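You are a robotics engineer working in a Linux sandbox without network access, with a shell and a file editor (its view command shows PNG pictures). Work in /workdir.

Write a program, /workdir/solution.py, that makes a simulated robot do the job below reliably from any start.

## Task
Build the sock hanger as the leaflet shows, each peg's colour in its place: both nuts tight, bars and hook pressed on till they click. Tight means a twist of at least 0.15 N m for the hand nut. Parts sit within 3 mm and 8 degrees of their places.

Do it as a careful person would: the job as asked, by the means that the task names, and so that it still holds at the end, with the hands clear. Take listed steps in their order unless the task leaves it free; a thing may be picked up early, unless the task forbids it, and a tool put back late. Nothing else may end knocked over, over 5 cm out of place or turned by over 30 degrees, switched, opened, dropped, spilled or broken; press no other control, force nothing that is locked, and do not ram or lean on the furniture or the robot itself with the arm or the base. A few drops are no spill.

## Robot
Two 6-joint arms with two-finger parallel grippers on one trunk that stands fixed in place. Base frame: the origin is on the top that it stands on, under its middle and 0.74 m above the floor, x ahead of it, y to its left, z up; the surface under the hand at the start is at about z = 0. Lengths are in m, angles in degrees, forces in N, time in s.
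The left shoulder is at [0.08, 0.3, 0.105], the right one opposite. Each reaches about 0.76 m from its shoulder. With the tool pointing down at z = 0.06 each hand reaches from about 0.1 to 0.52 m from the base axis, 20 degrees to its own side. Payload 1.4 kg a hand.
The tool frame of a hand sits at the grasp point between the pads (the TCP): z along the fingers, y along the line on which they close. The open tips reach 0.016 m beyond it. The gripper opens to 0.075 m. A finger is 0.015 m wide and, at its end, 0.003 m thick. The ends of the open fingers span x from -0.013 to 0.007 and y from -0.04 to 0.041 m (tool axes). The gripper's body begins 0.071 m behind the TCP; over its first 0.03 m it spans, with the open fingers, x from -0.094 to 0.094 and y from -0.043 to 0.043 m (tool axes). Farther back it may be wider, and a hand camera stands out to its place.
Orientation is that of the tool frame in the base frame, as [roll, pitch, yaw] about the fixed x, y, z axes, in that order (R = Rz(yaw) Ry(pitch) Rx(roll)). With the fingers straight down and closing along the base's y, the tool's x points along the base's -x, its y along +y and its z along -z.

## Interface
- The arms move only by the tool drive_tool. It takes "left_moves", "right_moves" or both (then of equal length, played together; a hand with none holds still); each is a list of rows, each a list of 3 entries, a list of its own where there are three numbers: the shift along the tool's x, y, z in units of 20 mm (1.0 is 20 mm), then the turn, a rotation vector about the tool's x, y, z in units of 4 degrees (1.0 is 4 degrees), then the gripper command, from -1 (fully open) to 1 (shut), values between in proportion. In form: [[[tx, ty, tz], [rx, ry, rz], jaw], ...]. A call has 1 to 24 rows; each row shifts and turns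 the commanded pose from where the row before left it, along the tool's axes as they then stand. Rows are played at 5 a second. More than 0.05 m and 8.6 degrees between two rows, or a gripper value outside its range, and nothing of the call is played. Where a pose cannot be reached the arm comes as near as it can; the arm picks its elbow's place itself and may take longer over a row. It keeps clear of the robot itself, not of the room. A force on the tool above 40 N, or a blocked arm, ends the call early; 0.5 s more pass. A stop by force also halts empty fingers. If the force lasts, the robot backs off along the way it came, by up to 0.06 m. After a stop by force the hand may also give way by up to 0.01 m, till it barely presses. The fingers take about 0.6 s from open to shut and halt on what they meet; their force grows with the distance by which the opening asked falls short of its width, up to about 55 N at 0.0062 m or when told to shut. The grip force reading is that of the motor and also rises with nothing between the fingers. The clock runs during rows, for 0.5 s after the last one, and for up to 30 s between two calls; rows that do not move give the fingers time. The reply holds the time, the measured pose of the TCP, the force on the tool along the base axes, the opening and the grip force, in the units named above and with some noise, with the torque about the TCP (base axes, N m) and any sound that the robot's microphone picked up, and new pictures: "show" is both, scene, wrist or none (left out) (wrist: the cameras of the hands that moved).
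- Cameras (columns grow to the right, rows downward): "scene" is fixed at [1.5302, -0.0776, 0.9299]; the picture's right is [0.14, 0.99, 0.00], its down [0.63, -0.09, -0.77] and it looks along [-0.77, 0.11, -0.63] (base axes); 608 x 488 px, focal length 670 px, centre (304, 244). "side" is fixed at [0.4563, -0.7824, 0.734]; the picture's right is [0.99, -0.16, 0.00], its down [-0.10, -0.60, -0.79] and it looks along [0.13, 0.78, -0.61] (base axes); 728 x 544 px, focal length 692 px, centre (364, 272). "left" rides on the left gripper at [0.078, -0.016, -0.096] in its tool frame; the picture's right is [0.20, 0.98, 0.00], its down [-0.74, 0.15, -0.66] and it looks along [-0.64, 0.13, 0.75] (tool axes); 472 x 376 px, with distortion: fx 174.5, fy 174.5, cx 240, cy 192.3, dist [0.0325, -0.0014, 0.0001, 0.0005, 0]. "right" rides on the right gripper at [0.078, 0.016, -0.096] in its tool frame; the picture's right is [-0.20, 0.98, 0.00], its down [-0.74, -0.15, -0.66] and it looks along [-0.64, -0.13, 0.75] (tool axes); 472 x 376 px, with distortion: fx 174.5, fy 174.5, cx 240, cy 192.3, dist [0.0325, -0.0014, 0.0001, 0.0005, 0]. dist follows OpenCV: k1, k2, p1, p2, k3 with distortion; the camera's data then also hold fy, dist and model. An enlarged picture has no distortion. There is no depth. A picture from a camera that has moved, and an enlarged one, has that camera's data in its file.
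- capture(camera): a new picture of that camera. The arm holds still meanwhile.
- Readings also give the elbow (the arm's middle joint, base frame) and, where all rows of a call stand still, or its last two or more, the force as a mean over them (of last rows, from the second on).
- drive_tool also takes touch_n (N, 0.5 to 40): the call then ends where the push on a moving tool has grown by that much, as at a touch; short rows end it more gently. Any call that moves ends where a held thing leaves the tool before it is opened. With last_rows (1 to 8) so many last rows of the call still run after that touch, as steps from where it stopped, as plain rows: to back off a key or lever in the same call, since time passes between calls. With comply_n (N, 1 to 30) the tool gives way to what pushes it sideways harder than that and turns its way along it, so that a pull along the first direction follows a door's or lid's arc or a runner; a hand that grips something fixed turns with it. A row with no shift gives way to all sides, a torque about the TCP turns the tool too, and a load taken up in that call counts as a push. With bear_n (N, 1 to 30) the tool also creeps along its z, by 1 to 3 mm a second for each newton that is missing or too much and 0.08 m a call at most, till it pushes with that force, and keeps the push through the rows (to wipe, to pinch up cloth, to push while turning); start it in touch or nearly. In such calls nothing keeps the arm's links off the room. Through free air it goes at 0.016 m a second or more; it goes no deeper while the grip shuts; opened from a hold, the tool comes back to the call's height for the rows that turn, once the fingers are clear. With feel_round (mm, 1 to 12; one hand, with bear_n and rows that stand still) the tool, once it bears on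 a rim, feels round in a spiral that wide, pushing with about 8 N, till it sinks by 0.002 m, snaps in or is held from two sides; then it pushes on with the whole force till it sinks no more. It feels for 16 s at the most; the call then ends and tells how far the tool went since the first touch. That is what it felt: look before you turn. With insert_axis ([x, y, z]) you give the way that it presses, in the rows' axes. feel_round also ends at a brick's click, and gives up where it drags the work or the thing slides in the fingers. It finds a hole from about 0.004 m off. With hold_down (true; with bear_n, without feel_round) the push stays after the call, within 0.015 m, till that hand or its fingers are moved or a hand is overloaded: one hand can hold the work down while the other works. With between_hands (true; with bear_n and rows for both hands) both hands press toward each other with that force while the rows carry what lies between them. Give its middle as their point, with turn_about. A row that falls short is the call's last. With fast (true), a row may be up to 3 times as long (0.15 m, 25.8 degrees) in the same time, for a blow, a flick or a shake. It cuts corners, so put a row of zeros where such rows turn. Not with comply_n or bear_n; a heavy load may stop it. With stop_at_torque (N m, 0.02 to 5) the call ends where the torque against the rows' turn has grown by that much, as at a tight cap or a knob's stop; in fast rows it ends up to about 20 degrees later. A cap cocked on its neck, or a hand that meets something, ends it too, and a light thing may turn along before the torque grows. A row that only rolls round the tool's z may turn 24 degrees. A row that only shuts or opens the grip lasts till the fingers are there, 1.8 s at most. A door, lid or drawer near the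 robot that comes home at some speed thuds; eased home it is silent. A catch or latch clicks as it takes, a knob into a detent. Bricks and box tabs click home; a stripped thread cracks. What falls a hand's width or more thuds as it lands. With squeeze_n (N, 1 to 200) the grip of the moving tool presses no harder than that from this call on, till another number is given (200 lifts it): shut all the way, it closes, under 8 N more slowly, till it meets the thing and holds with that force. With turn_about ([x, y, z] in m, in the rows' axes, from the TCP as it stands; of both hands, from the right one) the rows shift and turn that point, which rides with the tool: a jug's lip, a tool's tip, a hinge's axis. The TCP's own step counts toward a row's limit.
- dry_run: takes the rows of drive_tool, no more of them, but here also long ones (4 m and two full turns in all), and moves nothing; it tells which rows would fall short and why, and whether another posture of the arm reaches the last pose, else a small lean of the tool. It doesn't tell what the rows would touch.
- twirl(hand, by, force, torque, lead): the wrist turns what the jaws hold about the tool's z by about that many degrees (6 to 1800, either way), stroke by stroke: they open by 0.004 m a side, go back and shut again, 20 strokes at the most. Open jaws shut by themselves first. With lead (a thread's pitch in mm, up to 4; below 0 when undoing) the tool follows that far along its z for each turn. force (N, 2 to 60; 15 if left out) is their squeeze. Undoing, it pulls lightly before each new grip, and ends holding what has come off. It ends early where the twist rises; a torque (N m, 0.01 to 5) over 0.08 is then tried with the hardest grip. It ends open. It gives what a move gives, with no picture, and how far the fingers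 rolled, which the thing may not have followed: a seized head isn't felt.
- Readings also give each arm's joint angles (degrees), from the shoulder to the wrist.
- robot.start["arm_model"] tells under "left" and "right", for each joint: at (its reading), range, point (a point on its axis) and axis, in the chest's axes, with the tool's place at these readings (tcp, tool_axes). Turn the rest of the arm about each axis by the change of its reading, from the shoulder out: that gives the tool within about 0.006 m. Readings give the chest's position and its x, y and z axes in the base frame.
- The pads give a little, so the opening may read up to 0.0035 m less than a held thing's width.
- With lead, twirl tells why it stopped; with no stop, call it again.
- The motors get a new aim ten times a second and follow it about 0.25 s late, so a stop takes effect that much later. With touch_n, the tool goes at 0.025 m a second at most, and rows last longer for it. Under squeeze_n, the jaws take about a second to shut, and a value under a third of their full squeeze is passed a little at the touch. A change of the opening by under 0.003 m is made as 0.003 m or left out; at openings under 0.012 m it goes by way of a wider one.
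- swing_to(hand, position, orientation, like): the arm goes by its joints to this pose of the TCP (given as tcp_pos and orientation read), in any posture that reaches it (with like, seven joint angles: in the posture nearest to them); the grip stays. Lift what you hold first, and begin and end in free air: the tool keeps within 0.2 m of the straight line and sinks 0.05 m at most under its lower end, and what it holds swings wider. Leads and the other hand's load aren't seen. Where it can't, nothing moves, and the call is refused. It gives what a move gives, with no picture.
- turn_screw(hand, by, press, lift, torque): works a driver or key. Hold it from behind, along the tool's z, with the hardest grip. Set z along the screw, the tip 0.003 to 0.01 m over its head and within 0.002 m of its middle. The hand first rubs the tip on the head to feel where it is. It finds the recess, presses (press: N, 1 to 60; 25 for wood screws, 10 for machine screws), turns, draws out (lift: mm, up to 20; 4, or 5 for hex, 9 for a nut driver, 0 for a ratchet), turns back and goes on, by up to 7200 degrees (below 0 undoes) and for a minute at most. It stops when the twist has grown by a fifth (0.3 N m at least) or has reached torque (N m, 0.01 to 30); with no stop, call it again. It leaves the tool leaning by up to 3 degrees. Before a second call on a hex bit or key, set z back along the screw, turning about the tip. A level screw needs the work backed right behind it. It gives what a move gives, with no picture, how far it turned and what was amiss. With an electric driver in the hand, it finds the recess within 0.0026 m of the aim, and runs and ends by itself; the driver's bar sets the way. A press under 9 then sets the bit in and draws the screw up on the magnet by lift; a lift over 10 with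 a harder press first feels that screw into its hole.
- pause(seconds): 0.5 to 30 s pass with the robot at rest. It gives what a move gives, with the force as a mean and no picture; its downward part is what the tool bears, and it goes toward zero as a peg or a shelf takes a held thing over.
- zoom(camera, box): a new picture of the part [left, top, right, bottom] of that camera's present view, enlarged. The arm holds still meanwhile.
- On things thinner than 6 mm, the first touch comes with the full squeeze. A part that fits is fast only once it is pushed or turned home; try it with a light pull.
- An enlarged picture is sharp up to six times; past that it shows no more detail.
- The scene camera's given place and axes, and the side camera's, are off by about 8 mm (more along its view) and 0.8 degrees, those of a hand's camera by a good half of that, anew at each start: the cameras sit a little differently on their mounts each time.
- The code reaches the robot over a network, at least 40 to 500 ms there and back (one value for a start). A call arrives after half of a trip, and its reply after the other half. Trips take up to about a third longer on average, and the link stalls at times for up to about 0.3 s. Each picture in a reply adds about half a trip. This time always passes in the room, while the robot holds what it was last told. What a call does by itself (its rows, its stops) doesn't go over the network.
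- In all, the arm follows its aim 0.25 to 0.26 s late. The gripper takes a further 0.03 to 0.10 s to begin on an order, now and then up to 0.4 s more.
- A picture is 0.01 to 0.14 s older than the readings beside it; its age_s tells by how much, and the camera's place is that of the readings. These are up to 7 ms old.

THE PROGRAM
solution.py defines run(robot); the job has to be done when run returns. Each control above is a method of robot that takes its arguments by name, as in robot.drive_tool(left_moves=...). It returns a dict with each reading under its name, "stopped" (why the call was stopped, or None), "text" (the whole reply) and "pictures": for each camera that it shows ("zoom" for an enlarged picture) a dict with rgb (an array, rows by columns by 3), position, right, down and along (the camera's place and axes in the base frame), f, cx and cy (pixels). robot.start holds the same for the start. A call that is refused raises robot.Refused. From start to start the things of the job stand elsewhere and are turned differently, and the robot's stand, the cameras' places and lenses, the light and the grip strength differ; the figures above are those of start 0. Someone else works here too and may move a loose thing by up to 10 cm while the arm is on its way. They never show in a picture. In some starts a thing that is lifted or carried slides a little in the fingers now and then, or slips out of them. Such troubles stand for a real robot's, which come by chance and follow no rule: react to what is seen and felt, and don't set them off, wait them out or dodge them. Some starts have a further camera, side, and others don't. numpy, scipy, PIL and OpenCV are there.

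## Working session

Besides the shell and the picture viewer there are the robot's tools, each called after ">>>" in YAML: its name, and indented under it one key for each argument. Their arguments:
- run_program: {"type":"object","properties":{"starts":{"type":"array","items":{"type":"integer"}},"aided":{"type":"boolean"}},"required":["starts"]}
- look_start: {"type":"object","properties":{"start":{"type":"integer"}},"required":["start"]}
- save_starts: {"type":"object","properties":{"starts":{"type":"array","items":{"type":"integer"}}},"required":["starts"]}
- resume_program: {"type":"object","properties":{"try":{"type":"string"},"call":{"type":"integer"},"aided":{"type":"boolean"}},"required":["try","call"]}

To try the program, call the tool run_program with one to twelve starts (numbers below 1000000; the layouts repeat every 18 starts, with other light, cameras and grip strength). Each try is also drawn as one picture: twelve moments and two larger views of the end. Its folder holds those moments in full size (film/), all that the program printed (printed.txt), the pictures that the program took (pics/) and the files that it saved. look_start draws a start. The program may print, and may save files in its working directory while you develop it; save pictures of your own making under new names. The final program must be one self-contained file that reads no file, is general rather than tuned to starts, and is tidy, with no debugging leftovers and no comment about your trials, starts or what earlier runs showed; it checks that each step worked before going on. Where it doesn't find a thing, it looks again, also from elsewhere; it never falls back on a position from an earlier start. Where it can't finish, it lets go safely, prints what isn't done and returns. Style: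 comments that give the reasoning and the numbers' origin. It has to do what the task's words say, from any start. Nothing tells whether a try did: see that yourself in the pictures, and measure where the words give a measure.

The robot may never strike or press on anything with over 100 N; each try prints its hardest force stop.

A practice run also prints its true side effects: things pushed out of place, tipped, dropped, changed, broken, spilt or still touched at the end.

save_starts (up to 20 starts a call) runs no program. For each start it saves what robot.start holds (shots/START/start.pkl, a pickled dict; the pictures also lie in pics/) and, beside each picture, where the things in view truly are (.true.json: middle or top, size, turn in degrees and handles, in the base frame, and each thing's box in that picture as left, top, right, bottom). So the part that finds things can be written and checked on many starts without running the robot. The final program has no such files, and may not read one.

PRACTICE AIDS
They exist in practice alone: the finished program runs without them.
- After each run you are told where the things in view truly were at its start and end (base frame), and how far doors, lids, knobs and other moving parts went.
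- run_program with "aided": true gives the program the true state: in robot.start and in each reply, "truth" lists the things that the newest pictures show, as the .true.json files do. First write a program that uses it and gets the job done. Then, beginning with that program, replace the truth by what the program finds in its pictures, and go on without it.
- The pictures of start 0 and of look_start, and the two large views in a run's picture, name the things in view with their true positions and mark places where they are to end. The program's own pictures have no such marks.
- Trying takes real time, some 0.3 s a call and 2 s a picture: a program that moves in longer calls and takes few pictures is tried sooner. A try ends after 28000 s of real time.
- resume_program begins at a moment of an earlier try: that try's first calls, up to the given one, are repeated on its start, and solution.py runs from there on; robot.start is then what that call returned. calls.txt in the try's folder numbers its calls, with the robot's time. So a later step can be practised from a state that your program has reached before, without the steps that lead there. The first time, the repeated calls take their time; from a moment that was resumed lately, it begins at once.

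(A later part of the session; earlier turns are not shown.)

```bash
cd /workdir; cat src/60_arm.py
```

```text
# ---------------------------------------------------------------- the arms

class Trouble(Exception):
    """A step did not work out."""

    def report(self):
        print(f'Trying again, as {self}.')


class Camera:
    def __init__(self, name, picture, frame):
        self.name, self.frame = name, frame
        self.f, self.centre = picture['f'], np.array([picture['cx'], picture['cy']])
        self.size = np.array(np.shape(picture['rgb'])[1::-1])

    def box_round(self, points):
        """The part of the picture that holds these points, in the picture's own shape."""
        local = apply(inv(self.frame.world()), points)
        pixels = np.clip(self.centre + self.f * local[:, :2] / np.maximum(local[:, 2:], 0.01), 0, self.size)
        half = self.size / 2 * np.clip(np.max(np.ptp(pixels, axis=0) / self.size), 1 / 6, 1)
        middle = np.clip((pixels.min(0) + pixels.max(0)) / 2, half, self.size - half)
        return [int(round(v)) for v in (*(middle - half), *(middle + half))]


class Arm:
    """Joint vectors come in three kinds: as aimed (`aim`), as read (`q`), and as they truly are.
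    Friction parts the first two; offsets, sag and play part the last two."""

    STIFFNESS = np.array([80, 80, 80, 10, 10, 10])  # N m a radian, from pressing on the mat
    MASSES = np.array([1.3, 0.85, 0.8, 0.8])  # kg, rough: the three links and the hand
    # How far a joint's aim is ahead of it, when it comes to rest going back and going forth.
    LAG = np.array([[-0.25, -1.3, -0.7, -0.64, -0.37, -0.25], [0.25, 0.75, 0.42, 0.22, 0.31, 0.25]]) * DEG
    BAND = (LAG[1] - LAG[0]) / 2
    SCATTER = np.array([0.1, 0.13, 0.4, 0.38, 0.1, 0.1]) * DEG  # how much that differs from move to move
    # The errors that the pictures reveal: the base's pose and, for each joint, its offset, its sag for each N m,
    # its gear's slack, and what is left over near one posture. Their sizes are from fits of the hand to pictures.
    BASE, OFFSET, SAG, SLACK, PLAY = (slice(i, i + 6) for i in range(0, 30, 6))
    SLACK_SIZE = np.array([0.135, 0.01, 0.01, 0.01, 0.06, 0.05]) * DEG  # weight takes it up in the middle joints
    PLAY_SIZE = np.array([0.1, 0.15, 0.2, 0.3, 0.25, 0.25]) * DEG
    ERROR_SIZES = np.r_[np.array([14, 8, 4]) * MM, np.array([0.4, 0.5, 1]) * DEG, np.array([0.5, 0.7, 0.7, 3, 1.8, 2.8]) * DEG,
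                        np.array([0.01, 0.1, 0.15, 0.8, 0.8, 0.8]) * DEG, 0.5 * SLACK_SIZE, PLAY_SIZE]

    def __init__(self, robot, side):
        start, self.robot, self.side = robot.start, robot, side
        self.kin = Kinematics(start['arm_model'][side], start['chest position'])
        if side == 'right':
            self.kin.low[0] = -48 * DEG  # any farther, the hand is past the table's edge, among things that aren't mapped
        self.errors, self.slack = np.zeros(30), np.zeros(6)
        self.errors[self.SLACK] = self.SLACK_SIZE
        self.errors[self.SAG] = np.array([0, 0.1, 0.15, 0.6, 0.6, 0.6]) * DEG
        self.lag, self.lag_var = self.LAG.copy(), np.tile(0.3 * self.BAND, (2, 1)) ** 2

        self.hand = Frame(self.tool_reading(start), name=side)
        self.told_mount = inv(self.hand.T) @ camera_pose(start['pictures'][side])
        self.camera = Camera(side, start['pictures'][side], Frame(self.told_mount.copy(), spread(5, 0.5), self.hand))
        self.palm = Frame(np.eye(4), None, self.hand, palm_shape(self.told_mount), 'palm')
        self.palm_skin = self.palm.shape.skin(16 * MM)
        self.extremes = np.concatenate([self.palm.shape.solids[0].corners[4:], self.palm.shape.solids[-1].corners[::2]])
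        self.fingers = [Frame(np.eye(4), None, self.hand, FINGER_SHAPES[s], 'finger') for s in (-1, 1)]
        self.links = [Frame(np.eye(4), shape=shape, name='link') for shape in LINK_SHAPES]
        self.foot = Frame(shift(*self.kin.base), shape=FOOT_SHAPE, name='foot')
        self.aim, self.jaw = None, -1.0
        self.load, self.held, self.taken = None, 0.0, None  # what it holds; its width and pose in the hand when it was taken
        self.bear()

        # The hand is degrees off its reading; yet pointing down straight ahead, its tips are off by millimetres only.
        self.q = self.seen_at = self.kin.joints(self.hand.T) * (0, 1, 1, 1, 0, 0)
        cov, rates = np.diag(self.ERROR_SIZES ** 2), self.error_rates()[:3]
        at_tips = rates @ cov @ rates.T + (7 * MM) ** 2 * np.eye(3)
        self.cov = self.first_cov = cov - cov @ rates.T @ np.linalg.solve(at_tips, rates @ cov)
        self.strayed = 0.0
        self.read(start)

    def bodies(self):
        return [self.palm] + self.fingers + self.links

    # --- where the hand truly is

    def bear(self, force=(0, 0, 0), point=(0, 0, 0)):
        """From now on the joints are aimed so as to stand a force (base axes) at a point of the tool."""
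        self.outer = np.array(force, float), np.array(point, float)

    def outer_torques(self, q):
        force, point = self.outer
        return force @ self.kin.jacobian(q, apply(self.kin.tool(q), point))[:3]

    def strength(self, q, point):
        """How hard a point of the tool can press down. A joint that is aimed 23 degrees past its place
        counts as blocked, and the robot stops at 40 N, which its reading reaches some newtons early."""
        levers = self.kin.jacobian(q, apply(self.kin.tool(q), point))[2]
        return min(34.0, 20 * DEG / np.abs(levers / self.STIFFNESS).max())

    def torques(self, q):
        """What the arm's weight and the outer force put on each joint."""
        T, points, axes = self.kin.chain(q)
        centres = np.r_[(points[1:4] + points[2:5]) / 2, [apply(T, (-0.035, 0, -0.1))]]
        weights = np.einsum('jk,jmk->jm', axes, np.cross(centres - points[:, None], -9.81 * UP)) * self.MASSES
        return np.sum(weights * (np.arange(4) >= np.array([0, 0, 1, 2, 3, 3])[:, None]), 1) + self.outer_torques(q)

    def bend(self, q, way=0):
        """True joints less read ones. In its gear's slack a joint lags the way that it last went."""
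        return (self.errors[self.OFFSET] + self.errors[self.PLAY] + self.errors[self.SAG] * self.torques(q)
                - self.errors[self.SLACK] * np.where(way, way, self.slack))

    def base(self):
        return step_pose(shift(*self.kin.base), self.errors[self.BASE]) @ shift(*-self.kin.base)

    def joints(self, tools=None):
        """True joints for true tool poses (the present one if left out)."""
        return self.kin.joints(inv(self.base()) @ (self.hand.T if tools is None else tools))

    def reading_for(self, true, way=0):
        return true - self.bend(true - self.bend(self.q), way)

    def error_rates(self):
        """How the hand moves, along its own axes, with each of the errors."""
        true = self.q + self.bend(self.q)
        T, J = self.kin.tool(true), self.kin.jacobian(true)
        base = np.eye(6)
        base[:3, 3:] = np.cross(np.eye(3), T[:3, 3] - self.kin.base).T
        return np.kron(np.eye(2), T[:3, :3].T) @ np.c_[base, J, J * self.torques(self.q), -J * self.slack, J]

    def set_joints(self, q):
        # What the other errors leave over holds for some 20 degrees round the posture of the last look.
        strayed = max(self.strayed, np.abs(q - self.seen_at).max())
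        scale = np.ones(30)
        scale[self.PLAY] = kept = math.exp((self.strayed - strayed) / (20 * DEG))
        moved = np.abs(q - self.q).max() > 0.1 * DEG
        self.errors, self.cov, self.strayed = self.errors * scale, self.cov * np.outer(scale, scale), strayed
        self.cov[self.PLAY, self.PLAY] += np.diag(self.PLAY_SIZE ** 2) * (1 - kept ** 2 + 0.04 * moved)
        self.slack = np.clip(self.slack + (q - self.q) / self.SLACK_SIZE, -1, 1)
        self.q = q
        self.place()

    def place(self):
        T, points, axes = self.kin.chain(self.q + self.bend(self.q))
        H = self.error_rates()
        self.hand.T, self.hand.cov = self.base() @ T, H @ self.cov @ H.T + spread(0.05, 0.02)
        for link, a, b in zip(self.links, points[1:], points[2:]):
            link.T = self.base() @ pose(np.c_[np.cross(axes[1], unit(b - a)), axes[1], unit(b - a)], a)

    def learn_place(self, before, cov):
        """Takes a fitted pose of the hand (it was thought at `before`) into the errors."""
        gain = self.cov @ self.error_rates().T @ np.linalg.inv(self.hand.cov)
        fitted = self.hand.T
        self.cov = self.cov - gain @ (self.hand.cov - cov) @ gain.T
        self.errors = self.errors + gain @ pose_step(before, fitted)
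        self.place()
        self.errors[self.PLAY] += np.nan_to_num(self.joints(fitted) - self.joints())
        self.seen_at, self.strayed = self.q, 0.0
        self.place()

    def trust(self, cov):
        self.cov = cov
        self.place()

    def tool_reading(self, reply):
        angles = Rotation.from_euler('xyz', reply[self.side + '_orientation'], degrees=True)
        return pose(angles.as_matrix(), reply[self.side + '_tcp_pos'])

    def read(self, reply):
        # The tool's pose is told ten times finer than the joint angles are.
        q = self.kin.joints(self.tool_reading(reply))
        told = self.kin.from_reading(reply[self.side + '_joint angles'])
        self.set_joints(q if np.all(np.abs(q - told) < 0.5 * DEG) else told)
        self.width, self.force = reply[self.side + '_grip_width'], np.array(reply[self.side + '_wrist_force'])
        for finger, side in zip(self.fingers, (-1, 1)):
            finger.T = shift(y=side * self.width / 2)

    # --- the arm as an obstacle

    def skin(self, opening):
        return np.concatenate([self.palm_skin] + [FINGER_SKINS[s] + (0, s * opening / 2, 0) for s in (-1, 1)])

    def layout(self, joints):
        """Tool poses, and points along the links, for a batch of true joints."""
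        tools, points, _ = self.kin.chain(joints)
        parts = np.linspace(0, 1, 6)[:, None, None, None]
        along = points[:, 1:4] + parts * (points[:, 2:5] - points[:, 1:4])
        return self.base() @ tools, apply(self.base(), np.moveaxis(along, 0, 1).reshape(len(tools), -1, 3))

    # --- moving

    def raised(self, T, height):
        """A tool pose lifted by the shoulder alone. Unlike a straight lift, this is never out of reach."""
        out, base = unit((apply(T, -TCP_FROM_WRIST) - self.kin.base) * (1, 1, 0)), shift(*self.kin.base)
        return base @ pose(rot_exp(np.cross(out, UP) * height / (out @ (T[:3, 3] - self.kin.base)))) @ inv(base) @ T

    def hover(self, T, back=8 * MM):
        """Where the open fingers are clear of what they hold at T; a finger that is underneath has to be drawn out."""
        return T @ shift(z=-0.03) if abs(T[2, 1]) > 0.45 else self.raised(T @ shift(z=-back), 0.022)

    def aim_for(self, q, way=0):
        """The aim that brings the readings to q, for joints that come moving this way (-1, 0 or 1)."""
        back, forth = self.lag
        return q + (back + forth + way * (forth - back)) / 2 - self.outer_torques(q) / self.STIFFNESS

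    def learn_lag(self, before, way):
        """Each joint that was sent one way shows how far it trails that way (a Kalman filter for each)."""
        self.lag_var += min(1.0, 0.003 + np.abs(self.q - before).max() / (60 * DEG)) * (0.15 * self.BAND) ** 2
        if self.aim is not None:
            gain = self.lag_var / (self.lag_var + self.SCATTER ** 2) * (np.array([[-1], [1]]) == way)
            miss = np.clip(self.aim - self.aim_for(self.q, way), -3 * self.SCATTER, 3 * self.SCATTER)
            self.lag = np.clip(self.lag + gain * miss, self.LAG - self.BAND, self.LAG + self.BAND)
            self.lag_var *= 1 - gain

    def swing(self, aim):
        """Sets the joints' aim outright, whatever it was before."""
        T = self.kin.tool(aim)
        reply = self.robot.swing_to(hand=self.side, position=T[:3, 3].tolist(), like=self.kin.to_reading(aim),
                                    orientation=Rotation.from_matrix(T[:3, :3]).as_euler('xyz', degrees=True).tolist())
        self.aim = aim
        return self.took(reply)

    def regain_aim(self):
        """Rows start from the aim, so a lost one is set anew; failing that, it is close to the readings."""
        if self.aim is None:
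            with contextlib.suppress(self.robot.Refused):
                self.swing(self.aim_for(self.q))
        if self.aim is None:
            self.aim = self.aim_for(self.q)

    def took(self, reply):
        self.read(reply)
        if reply['stopped'] or any(key.startswith(self.side + ' hand out of reach') for key in reply):
            self.aim = None  # the robot has changed the aim, and doesn't tell to what
        if self.load is not None and ('left the tool' in str(reply['stopped']) or self.width < min(2 * MM, self.held - MM)):
            part, self.load = self.load, None
            part.T, part.parent = part.world(), ROOM
            self.bear()
            raise Trouble(f'the {part} slipped from the fingers')
        return reply

    def nudge(self, T, free=True):
        """One step to a tool pose, each joint aimed past its mark by what friction holds back.
        A joint that is right already is aimed at its place, where friction keeps it."""
        true = self.joints(T)
        if self.kin.margin(true) < -6 * DEG:
            raise Trouble(f'out of the {self.side} arm\'s reach')
        before, step = self.q, self.reading_for(true) - self.q
        way = np.sign(step) * (np.abs(step) > 0.3 * self.SCATTER)
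        try:
            reply = self.swing(self.aim_for(self.reading_for(true, way), way))
        except self.robot.Refused as refusal:
            raise Trouble(f'the {self.side} arm would not move ({refusal})')
        self.learn_lag(before, way * free)
        return reply

    def settle(self, T, within=1.5 * MM, tries=6):
        """Nudges till the TCP is this close to a pose along each axis; every step scatters a little."""
        for _ in range(tries):
            turn = np.linalg.norm(pose_step(self.hand.T, T)[3:])
            if np.all(np.abs(T[:3, 3] - self.hand.T[:3, 3]) < within) and turn < 1.5 * DEG:
                break
            self.nudge(T)

    def play(self, aims, **options):
        """Plays joint aims as rows, halving steps that are too long for one; the present aim holds still."""
        self.regain_aim()
        aims = list(aims)
        while True:
            tools = self.kin.tool(np.array([self.aim] + aims))
            steps = [np.round(pose_step(a, b), 9) for a, b in zip(tools, tools[1:])]
            long = [np.linalg.norm(s[:3]) > 0.049 or np.linalg.norm(s[3:]) > 8.5 * DEG for s in steps]
            if not any(long):
                break
            i = long.index(True)
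            aims.insert(i, (([self.aim] + aims)[i] + aims[i]) / 2)
        rows = [[(s[:3] / 0.02).tolist(), (s[3:] / (4 * DEG)).tolist(), float(self.jaw)] for s in steps]
        for first in range(0, len(rows), 24):
            try:
                reply = self.robot.drive_tool(**{self.side + '_moves': rows[first:first + 24]}, **options)
            except self.robot.Refused as refusal:
                raise Trouble(f'the {self.side} arm would not move ({refusal})')
            self.aim = aims[:first + 24][-1]
            self.took(reply)
            if self.aim is None:
                break
        return reply

    def follow(self, path, pace=1.0, free=True, **options):
        """Goes along a dense path of true joints, easing in and out; at pace 1, a row is 3/4 of the longest allowed.
        Only a `free` move, which touches nothing, shows how far the joints trail."""
        tools = self.kin.tool(path)
        steps = np.array([pose_step(a, b) for a, b in zip(tools, tools[1:])])
        cost = np.maximum(np.linalg.norm(steps[:, :3], axis=1) / 0.038, np.linalg.norm(steps[:, 3:], axis=1) / (6.5 * DEG))
        done = np.r_[0, np.cumsum(np.maximum(cost, np.abs(np.diff(path, axis=0)).max(1) / (9 * DEG)) + 1e-9)] / pace
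        count = 2
        while True:
            speed = np.minimum(1, np.minimum(0.45 * np.arange(1, count + 1), 0.3 * np.arange(count, 0, -1)))
            if speed.sum() >= done[-1]:
                break
            count += 1
        marks = np.cumsum(speed) / speed.sum() * done[-1]
        before, way, aims = self.q, np.zeros(6), []
        stuck = before
        for true in np.transpose([np.interp(marks, done, column) for column in path.T]):
            want = self.reading_for(true)
            way = np.where(np.abs(want - stuck) > 0.15 * DEG, np.sign(want - stuck), way)
            stuck = np.where(np.abs(want - stuck) > 0.15 * DEG, want, stuck)
            aims.append(np.clip(self.aim_for(self.reading_for(true, way), way), self.kin.low, self.kin.high))
        reply = self.play(aims, **options)
        self.slack = np.where(way, way, self.slack)
        self.place()
        self.learn_lag(before, way * free)
        return reply

    def line(self, A, B):
        """True joints along the straight way between two tool poses."""
        step = pose_step(A, B)
        count = int(max(np.linalg.norm(step[:3]) / 0.012, np.linalg.norm(step[3:]) / (3 * DEG))) + 2
        return self.joints(np.array([step_pose(A, part * step) for part in np.linspace(0, 1, count)]))

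    def slide(self, T, pace=0.6, **options):
        path = self.line(self.hand.T, T)
        if self.kin.margin(path).min() < -6 * DEG:
            raise Trouble(f'out of the {self.side} arm\'s reach')
        return self.follow(path, pace, **options)

    def set_jaws(self, opening, squeeze=None):
        self.jaw = float(np.clip(1 - 2 * opening / FULL_OPENING, -1, 1))
        self.regain_aim()
        return self.play([self.aim], **({'squeeze_n': squeeze} if squeeze else {}))
```

```bash
cd /workdir; cat dev/e37.py; cat dev/hooks.py; cat dev/e32.py; ls runs | tail -12; ls runs/064* | head -30
```

```text
# bars only; then the two-hand press is repeated on bars that are home
def main(rb):
    c=Job(rb); rb.cell=c
    def report(tag):
        got={}
        for cam in c.fixed:
            r=rb.capture(camera=cam.name)
            for t in r.get('truth') or []:
                if 'bar' in t['name'] or 'spine' in t['name']:
                    u=round(apply(inv(KIT),np.array(t['centre']))[0]*1e3); got[(t['name'][-5:],u)]=(t['centre'][2],t['foot_top_z'],t['yaw'],t['tilt'])
        say('TRUTH',tag,sorted(got.items()))
    def shots(tag):
        for bar in (c.bars[0],c.bars[3]):
            for cam in c.fixed:
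                c.snap(cam,apply(bar.world(),bar.shape.corners))
        say('SHOTS',tag); checkpoint(c,tag)
    if type(rb.r).__name__=='Mock':
        c=known_survey(rb); c.colours=COLOURS; left,right=c.arms
        left.slide(shift(z=0.04) @ left.hand.T); right.slide(shift(0, -0.01, 0.03) @ right.hand.T); c.rest(right)
        stages(c,'parked','loose',skip=['staged']); report=lambda tag:None
    else: stages(c,None,'loose',skip=['staged'])
    left,right=c.arms; team={right:c.bars[3],left:c.bars[0]}
    report('loose'); shots('s0')
    c.press_home(team); report('pressed'); shots('s1')
    for k,i in enumerate((0,3)):
        c.fast.discard(c.bars[i])
        try:
            c.press(team,1.0); c.refit_tray()
            for arm,part in team.items(): c.check(arm,part)
        except Trouble as t: say('TROUBLE',t)
        c.fast.add(c.bars[i]); report('again%d'%i)
    shots('s2')
    say('summary',len([l for l in LINES if 'TROUBLE' in l]),'troubles',len([l for l in LINES if 'snap' in l]),'snaps')
run=guarded(main,1)


# ================= DEV HOOKS =================
import pickle,time,traceback
np.set_printoptions(precision=2,suppress=True,linewidth=190)
LOG=[]; FITS=[]; MMD=np.array([1e3]*3+[1/DEG]*3)
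KIT=pose(rot_z(-45*DEG),(0.5165,-0.0075,0))
def at(u,v,z,a=0): return KIT@pose(rot_z(a*DEG),np.array([u,v,z])*MM)
def kp(u,v,z,heading,tilt,roll=0): return KIT@pose(pointing(heading*DEG,tilt*DEG,roll*DEG),np.array([u,v,z])*MM)
class Spy:
    me=None
    def __init__(s,robot): s.r=robot; s.start=robot.start; s.Refused=robot.Refused; s.n=0; s.t=robot.start.get('time',0); s.note={}; Spy.me=s; s.cell=None
    def __getattr__(s,name):
        if name.startswith('__'): raise AttributeError(name)
        f=getattr(s.r,name)
        def g(**kw):
            r=f(**kw); s.n+=1; s.t=r.get('time',s.t)
            rec={k:v for k,v in r.items() if k!='pictures'}
            rec['pictures']={c:{k:v for k,v in p.items() if k!='rgb'} for c,p in (r.get('pictures') or {}).items()}
            for p in (r.get('pictures') or {}).values(): p['call']=s.n
            LOG.append((s.n,name,kw,rec,dict(s.note,wall=time.time())))
            if r.get('stopped'): say('STOPPED',name,r['stopped'])
            extra=[k for k in r if k not in KNOWN and name!='zoom']
            extra=[k for k in extra if not k.startswith('stop')]
            if extra: say('EXTRA',{k:r[k] for k in extra})
            return r
        return g
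    def save(s):
        pickle.dump(({k:v for k,v in s.start.items() if k!='pictures'},LOG,FITS),open('log.pkl','wb'))
KNOWN={'stopped','text','time','pictures','chest position','chest axes','truth'}|{h+'_'+k for h in('left','right') for k in('tcp_pos','orientation','wrist_force','wrist_torque','grip_width','grasp_force','joint angles','elbow','mean force')}|{h+" joints allow a turn about the tool's z of" for h in('left','right')}
LINES=[]
def say(*a):
    LINES.append(f'[{Spy.me.n} {Spy.me.t:.0f}s] '+' '.join(str(x) for x in a))
_vinit=View.__init__
def _vi(self,picture,eye):
    _vinit(self,picture,eye); self.call=picture.get('call',0); self.pic={k:v for k,v in picture.items() if k!='rgb'}
View.__init__=_vi
_solve=Fit.solve
def _fs(self,tries=1):
    t=time.process_time(); _solve(self,tries)
    FITS.append(dict(n=Spy.me.n,views=[(v.call,v.pic,v.eye.world()) for v in self.views],bodies=[(b.name,b.world(),b in self.bodies,b in self.free) for b in self.scene],
        sup={(v.call,self.scene.index(b)):(float(h.mean()) if len(h) else 0,len(h)) for (v,b),h in self.matched.items()},free=[(f.name,f.world(),np.sqrt(np.diag(self.cov_of(f)))) for f in self.free],strayed=self.strayed(),
        arms={a.side:(a.q.copy(),a.hand.T.copy(),a.camera.frame.T.copy(),a.width) for a in Spy.me.cell.arms} if Spy.me.cell else {},cpu=time.process_time()-t,note=dict(Spy.me.note)))
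    st=self.strayed().reshape(-1,6)*MMD
    say('fit',len(FITS)-1,'%.2f/%d'%self.support()+('' if self.agrees() else ' BAD'+str([round(self.support(None,v)[0],2) for v in self.views]))+(' x%d'%tries if tries>1 else ''),' '.join(f'{f.name or "cam"}:{np.linalg.norm(x[:3]):.1f},{np.linalg.norm(x[3:]):.1f}'+('(%.2f/%d)'%self.support(f) if f.shape is not None else '') for f,x in zip(self.free,st)),'cpu%.1f'%FITS[-1]['cpu'])
    return self
Fit.solve=_fs
def guarded(fn,tail=25):
    def run(robot):
        rb=Spy(robot)
        try: fn(rb)
        except Exception: say(traceback.format_exc()[-900:])
        finally:
            rb.save(); open('trace.txt','w').write('\n'.join(LINES)+'\n'); print('\n'.join(LINES[-tail:] if tail else [l for l in LINES if '] fit ' not in l][-12:]))
    return run
ROW=[['blue','yellow','yellow','blue','blue'],['yellow','red','blue','yellow','red']]
def known_survey(rb):
    c=TOP()(rb); rb.cell=c
    c.tray=c.add('tray',KIT.copy()); c.spine=c.add('spine',at(0,0,88))
    for i in range(4): c.add('bar',at(222.7+41*i,0,20))
    for r in (0,1):
        for i in range(5): c.add(ROW[r][i],at(RACK_ROWS[r],46*(i-2),76))
    c.add('nut',at(30,100,8)); c.add('nut',at(-30,100,8)); c.add('post',at(-335.3,55,8,90)); c.add('hook',at(-335.2,-85,8))
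    for t in c.things[1:]: t.T=inv(KIT)@t.T; t.parent=c.tray
    V=[View(rb.start['pictures'][k.name],k.frame) for k in c.fixed]; refs=list(c.things)
    c.leaflet=L=c.add('leaflet',at(-74,-173,0)); L.cov=spread((12,8,.01),(.01,.01,5))
    for v in V: c.keep(Fit([v],refs,c.scene(),[v.eye]).solve())
    best=None
    for a in (-8,-4,0,4,8):
        for u in (-60,-75,-90):
            L.T=at(u,-175,0,a); L.cov=spread((6,6,.01),(.01,.01,2)); f=Fit(V,[L],c.scene(),[L]); _solve(f); s=f.support()[0]
            if best is None or s>best[0]: best=(s,L.T)
    L.T=best[1]; say('leaflet',round(best[0],2),pose_step(KIT,L.T)*MMD)
    return c
def who(c,a,q,w,load=None):
    S=c.scene(); g0=c.gaps(a,q[None],w,ignore=S,load=load,reach=.03).min(); out={'own':round(g0*1e3,1)} if g0<.0299 else {}
    for b in S:
        g=c.gaps(a,q[None],w,ignore=[x for x in S if x is not b],load=load,reach=.03).min()
        if g<g0-1e-6: out[b.name+str(S.index(b))]=round(g*1e3,1)
    return {k:float(v) for k,v in out.items()}
_route=Cell.route
def _rt(self,arm,goal,opening,*a):
    t=time.process_time()
    try:
        r=_route(self,arm,goal,opening,*a)
        for q in (arm.joints(),goal) if r is None else (): say('noroute',q/DEG,who(self,arm,q,opening,arm.load))
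        return r
    finally:
        if time.process_time()-t>2: say('route cpu %.1f'%(time.process_time()-t))
Cell.route=_rt
import io,base64,zlib
def _shared():
    d={'shape:'+k:v for k,v in SHAPES.items()}; d.update({'fs%d'%k:v for k,v in FINGER_SHAPES.items()}); d.update({'ls%d'%k:v for k,v in enumerate(LINK_SHAPES)})
    d.update(foot=FOOT_SHAPE,trunk=TRUNK_SHAPE,robot=Spy.me,room=ROOM,unknown=UNKNOWN_SHAPE); d.update({'cls:'+k:v for k,v in globals().items() if isinstance(v,type) and v.__module__==Cell.__module__}); return d
def checkpoint(c,name):
    ids={id(v):k for k,v in _shared().items()}
    class P(pickle.Pickler):
        def persistent_id(s,o): return ids.get(id(o))
    f=io.BytesIO(); P(f,4).dump((Spy.me.n,c)); open(f'cp_{name}.pkl','wb').write(zlib.compress(f.getvalue())); say('checkpoint',name)
def restore(rb):
    sh=_shared()
    class U(pickle.Unpickler):
        def persistent_load(s,k): return sh[k]
    rb.n,c=U(io.BytesIO(zlib.decompress(base64.b64decode(CHECKPOINT)))).load(); rb.cell=c
    for a in c.arms:
        if len(a.errors)==24:
            C=np.diag(np.r_[np.zeros(18),(.5*a.SLACK_SIZE)**2,np.zeros(6)]); ix=np.r_[0:18,24:30]; C[np.ix_(ix,ix)]=a.cov; a.cov=C; a.errors=np.r_[a.errors[:18],a.SLACK_SIZE,a.errors[18:]]; a.slack=np.zeros(6)
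    c.__class__=TOP()
    for t in c.things[1:]:
        if t.parent is None: t.parent=ROOM
    c.tray.parent=ROOM; c.arms[1].kin.low[0]=-48*DEG
    if not hasattr(c,'leaflet_home'): c.leaflet_home=None
    c.missed=[]
    if not hasattr(c,'fast'): c.fast=set(); c.colours=COLOURS
    if not hasattr(c,'ends'): c.ends={t:[Station(t.parent,pose(rot_z(k*math.pi),t.T[:3,3]*(1,1,t.name!='bar')),.01,.003) for k in (0,1)] for t in c.things if t.parent not in (ROOM,c.tray)}
    for a in c.arms:
        a.held=getattr(a,'held',0); a.extremes=np.concatenate([a.palm.shape.solids[0].corners[4:], a.palm.shape.solids[-1].corners[::2]])
        if not hasattr(a,'first_cov'): a.first_cov=np.diag(a.ERROR_SIZES**2)
        if not hasattr(a,'lag_var'): a.lag,a.lag_var,a.seen_at,a.strayed=a.LAG.copy(),np.tile(0.3*a.BAND,(2,1))**2,a.q,0.0
    if type(rb.r).__name__=='Mock': rb.r.adopt(c)
    return c
def TOP(): return globals().get('Job') or Handling
def names(c,n): return [t for t in c.things if t.name==n]
def truth(rb,name):
    for e in LOG[::-1]:
        if 'truth' in e[3]: return [t for t in e[3]['truth'] if name in str(t.get('name'))]

def tilt(T): return round(math.degrees(math.acos(-T[2,2]))),round(math.degrees(math.atan2(T[1,2],T[0,2]))),(apply(T,(.006,0,.016))*1e3).round()

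def stages(c,first=None,last=None,skip=()):
    N='ready read parked staged loose bars post nut1 nut2 blue yellow red over back hook end'.split(); S=[(n,f) for n,(w,f) in zip(N,c.steps())]
    for n,f in S[N.index(first) if first else 0:N.index(last)+1 if last else None]:
        if n not in skip: t=time.process_time(); f(); checkpoint(c,n); say('cpu',round(time.process_time()-t))
HM=[]
def main(rb):
    c=Job(rb); rb.cell=c
    try: stages(c)
    except Exception:
        say(traceback.format_exc()[-500:]); checkpoint(c,'fail'); c.give_up()
run=guarded(main,1)
062_start142
062_start143
062_start144
063_start142
064_start124
064_start126
064_start127
064_start141
064_start142
064_start29
064_start4
064_start44
runs/064_start124:
calls.txt
cp_loose.pkl
cp_parked.pkl
cp_read.pkl
cp_ready.pkl
cp_s0.pkl
cp_s1.pkl
cp_s2.pkl
film
film.png
log.pkl
pics
printed.txt
solution.py
trace.txt

runs/064_start126:
calls.txt
cp_loose.pkl
cp_parked.pkl
cp_read.pkl
cp_ready.pkl
cp_s0.pkl
cp_s1.pkl
cp_s2.pkl
film
film.png
log.pkl
pics
```

```bash
cd /workdir; for s in 142 124 126; do echo == $s; grep -v '\] fit ' runs/064_start$s/trace.txt | awk '/TRUTH loose/{f=1} f' | cut -c1-170 | grep -E "heard|TRUTH|STOPPED|press |TROUBLE|bar \[" | cut -c1-230; done
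```

```text
== 142
[168 290s] TRUTH loose [(('s bar', -135), (0.096, [0.089, 0.103], 135.0, 0)), (('s bar', -80), (0.096, [0.089, 0.103], 135.0, 0)), (('s bar', 80), (0.096, [0.089, 0.103],
[172 290s] press right bar (42, -90) 8.1 29.706960891253782 37
[172 290s] press left bar (0, -90) 15.6 34.0 57
[198 337s] EXTRA {'heard': 'snap'}
[204 344s] EXTRA {'heard': 'snap'}
[221 364s] bar [-0.03  0.12 -0.03  0.11 -0.82 -0.1 ] spine [ 0.26 -0.03  0.17  0.25 -0.02  0.21]
[223 364s] bar [ 0.37  0.56  0.43 -0.28  0.59 -0.33] spine [-0.01  0.18  0.64  0.54 -0.35  0.5 ]
[225 364s] TRUTH pressed [(('s bar', -135), (0.095, [0.088, 0.102], 135.0, 0)), (('s bar', -81), (0.096, [0.089, 0.103], 136.0, 0)), (('s bar', 80), (0.096, [0.089, 0.103
[229 364s] press right bar (39, -90) 23.5 31.61608897444395 30
[229 364s] press left bar (0, -90) 32.6 34.0 56
[279 438s] STOPPED swing_to stopped (left hand): the force on the tool passed its limit at 40 N (the readings are from after the stop); the commanded pose is now the meas
[279 438s] EXTRA {'heard': 'pop'}
[282 442s] EXTRA {'heard': 'snap'}
[286 447s] EXTRA {'heard': 'pop'}
[300 463s] bar [-0.07 -0.14  0.22 -0.14 -0.93  0.29] spine [ 0.1  -0.04 -0.07 -0.07 -0.05  0.14]
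[302 463s] bar [ 0.04 -0.01  1.02  0.27  0.3  -0.46] spine [-0.07  0.28  0.48  0.23 -0.26  0.33]
[304 463s] TRUTH again0 [(('s bar', -135), (0.096, [0.089, 0.103], 135.0, 0)), (('s bar', -80), (0.096, [0.089, 0.103], 135.0, 0)), (('s bar', 80), (0.096, [0.089, 0.103]
[304 463s] press right bar (39, -90) 24.5 32.7694509094944 30
[304 463s] press left bar (0, -90) 32.6 34.0 55
[325 497s] TROUBLE the jaws did not close on the bar
[327 497s] TRUTH again3 [(('s bar', -135), (0.096, [0.089, 0.103], 135.0, 0)), (('s bar', -80), (0.096, [0.089, 0.103], 135.0, 0)), (('s bar', 80), (0.096, [0.089, 0.103]
== 124
[173 211s] TRUTH loose [(('s bar', -136), (0.096, [0.089, 0.103], 132.0, 0)), (('s bar', -81), (0.096, [0.089, 0.103], 136.0, 0)), (('s bar', 79), (0.096, [0.089, 0.103],
[177 211s] press right bar (42, -90) 8.1 29.5217497029373 37
[177 211s] press left bar (0, -90) 15.9 34.0 58
[219 256s] EXTRA {'heard': 'snap'}
[240 274s] EXTRA {'heard': 'snap'}
[258 290s] bar [ 0.14  0.58 -0.46  2.65 -0.78 -0.22] spine [-0.24 -0.2   0.23  2.75 -0.2   0.18]
[260 290s] bar [-0.41  0.26  0.77 -0.05 -0.18 -0.43] spine [-0.19  0.23  0.34  0.23 -0.3   0.21]
[262 290s] TRUTH pressed [(('s bar', -135), (0.095, [0.088, 0.102], 135.0, 0)), (('s bar', -80), (0.096, [0.089, 0.103], 135.0, 0)), (('s bar', 79), (0.096, [0.089, 0.103
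[266 290s] press right bar (42, -90) 23.1 31.645087402856742 30
[266 290s] press left bar (0, -90) 32.8 34.0 57
[306 329s] STOPPED swing_to stopped (left hand): the force on the tool passed its limit at 40 N (the readings are from after the stop); the commanded pose is now the meas
[306 329s] EXTRA {'heard': 'pop'}
[334 352s] bar [ 0.02 -0.19  0.46 -2.4   0.1   0.21] spine [-0.15  0.05  0.06  0.42 -0.1   0.25]
[336 352s] bar [0.18 0.18 1.25 0.06 0.11 0.1 ] spine [-0.44  0.21  0.38  0.19 -0.29  0.51]
[338 352s] TRUTH again0 [(('s bar', -136), (0.096, [0.089, 0.103], 135.0, 0)), (('s bar', -81), (0.096, [0.089, 0.103], 136.0, 0)), (('s bar', 80), (0.096, [0.089, 0.103]
[338 352s] press right bar (39, -90) 23.3 32.11484209336196 28
[338 352s] press left bar (0, -90) 32.9 34.0 57
[374 388s] STOPPED swing_to stopped (right hand): the force on the tool passed its limit at 40 N (the readings are from after the stop); the commanded pose is now the mea
[391 403s] EXTRA {'heard': 'pop'}
[407 416s] bar [ 0.09 -0.11  1.21 -0.08  0.76 -2.87] spine [ 0.54 -0.39  0.01  0.54 -0.2   0.15]
[409 416s] bar [ 0.04  0.25  0.21 -0.05  0.44  0.44] spine [-0.05  0.06  0.34  0.24 -0.39  0.31]
[411 416s] TRUTH again3 [(('s bar', -134), (0.096, [0.089, 0.103], 134.0, 0)), (('s bar', -79), (0.096, [0.089, 0.103], 135.0, 0)), (('s bar', 80), (0.096, [0.089, 0.103]
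== 126
[173 255s] TRUTH loose [(('s bar', -136), (0.096, [0.089, 0.103], 134.0, 0)), (('s bar', -81), (0.096, [0.089, 0.103], 135.0, 0)), (('s bar', 80), (0.096, [0.089, 0.103],
[177 255s] press right bar (39, 90) 8.9 32.13939410124663 32
[177 255s] press left bar (3, 90) 14.6 34.0 48
[216 311s] STOPPED swing_to stopped (right hand): the arm was blocked; the commanded pose is now the measured one
[216 311s] EXTRA {'heard': 'snap'}
[231 328s] EXTRA {'heard': 'snap'}
[249 346s] bar [-0.1  -0.36 -0.17  0.25 -1.6  -0.43] spine [ 0.75  0.25  0.24 -0.01  0.02  0.19]
[251 346s] bar [ 0.7   0.78  0.48  0.01 -2.85 -0.42] spine [ 0.38  0.09 -0.1   0.03 -0.04  0.3 ]
[253 346s] TRUTH pressed [(('s bar', -135), (0.095, [0.088, 0.102], 135.0, 0)), (('s bar', -80), (0.096, [0.089, 0.103], 136.0, 0)), (('s bar', 81), (0.096, [0.089, 0.103
[257 346s] press right bar (36, 90) 24.0 33.684990941251755 26
[257 346s] press left bar (0, -90) 32.5 34.0 52
[327 428s] bar [ 0.09 -0.06  0.05 -0.02  0.2  -0.02] spine [-0.28 -0.2   0.09 -0.01 -0.05  0.28]
[329 428s] bar [ 0.65  0.49 -0.07  0.02 -1.8   0.42] spine [-0.62 -0.36 -0.09  0.02 -0.04  0.34]
[331 428s] TRUTH again0 [(('s bar', -136), (0.095, [0.088, 0.102], 135.0, 0)), (('s bar', -81), (0.096, [0.089, 0.103], 136.0, 0)), (('s bar', 79), (0.096, [0.089, 0.103]
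[331 428s] press right bar (36, 90) 24.1 33.36804407264703 27
[331 428s] press left bar (0, -90) 32.5 34.0 51
[370 478s] STOPPED swing_to stopped (right hand): the arm was blocked; the commanded pose is now the measured one
[400 510s] bar [ 0.16 -0.07  0.01  0.06  0.17 -0.05] spine [-0.53 -0.36 -0.06 -0.04 -0.09  0.15]
[402 510s] bar [ 1.09  0.62  0.07 -0.09 -2.59  0.38] spine [-0.84 -0.33 -0.1   0.08 -0.09  0.18]
[404 510s] TRUTH again3 [(('s bar', -136), (0.095, [0.088, 0.102], 134.0, 0)), (('s bar', -81), (0.096, [0.089, 0.103], 136.0, 0)), (('s bar', 79), (0.096, [0.089, 0.103]
```

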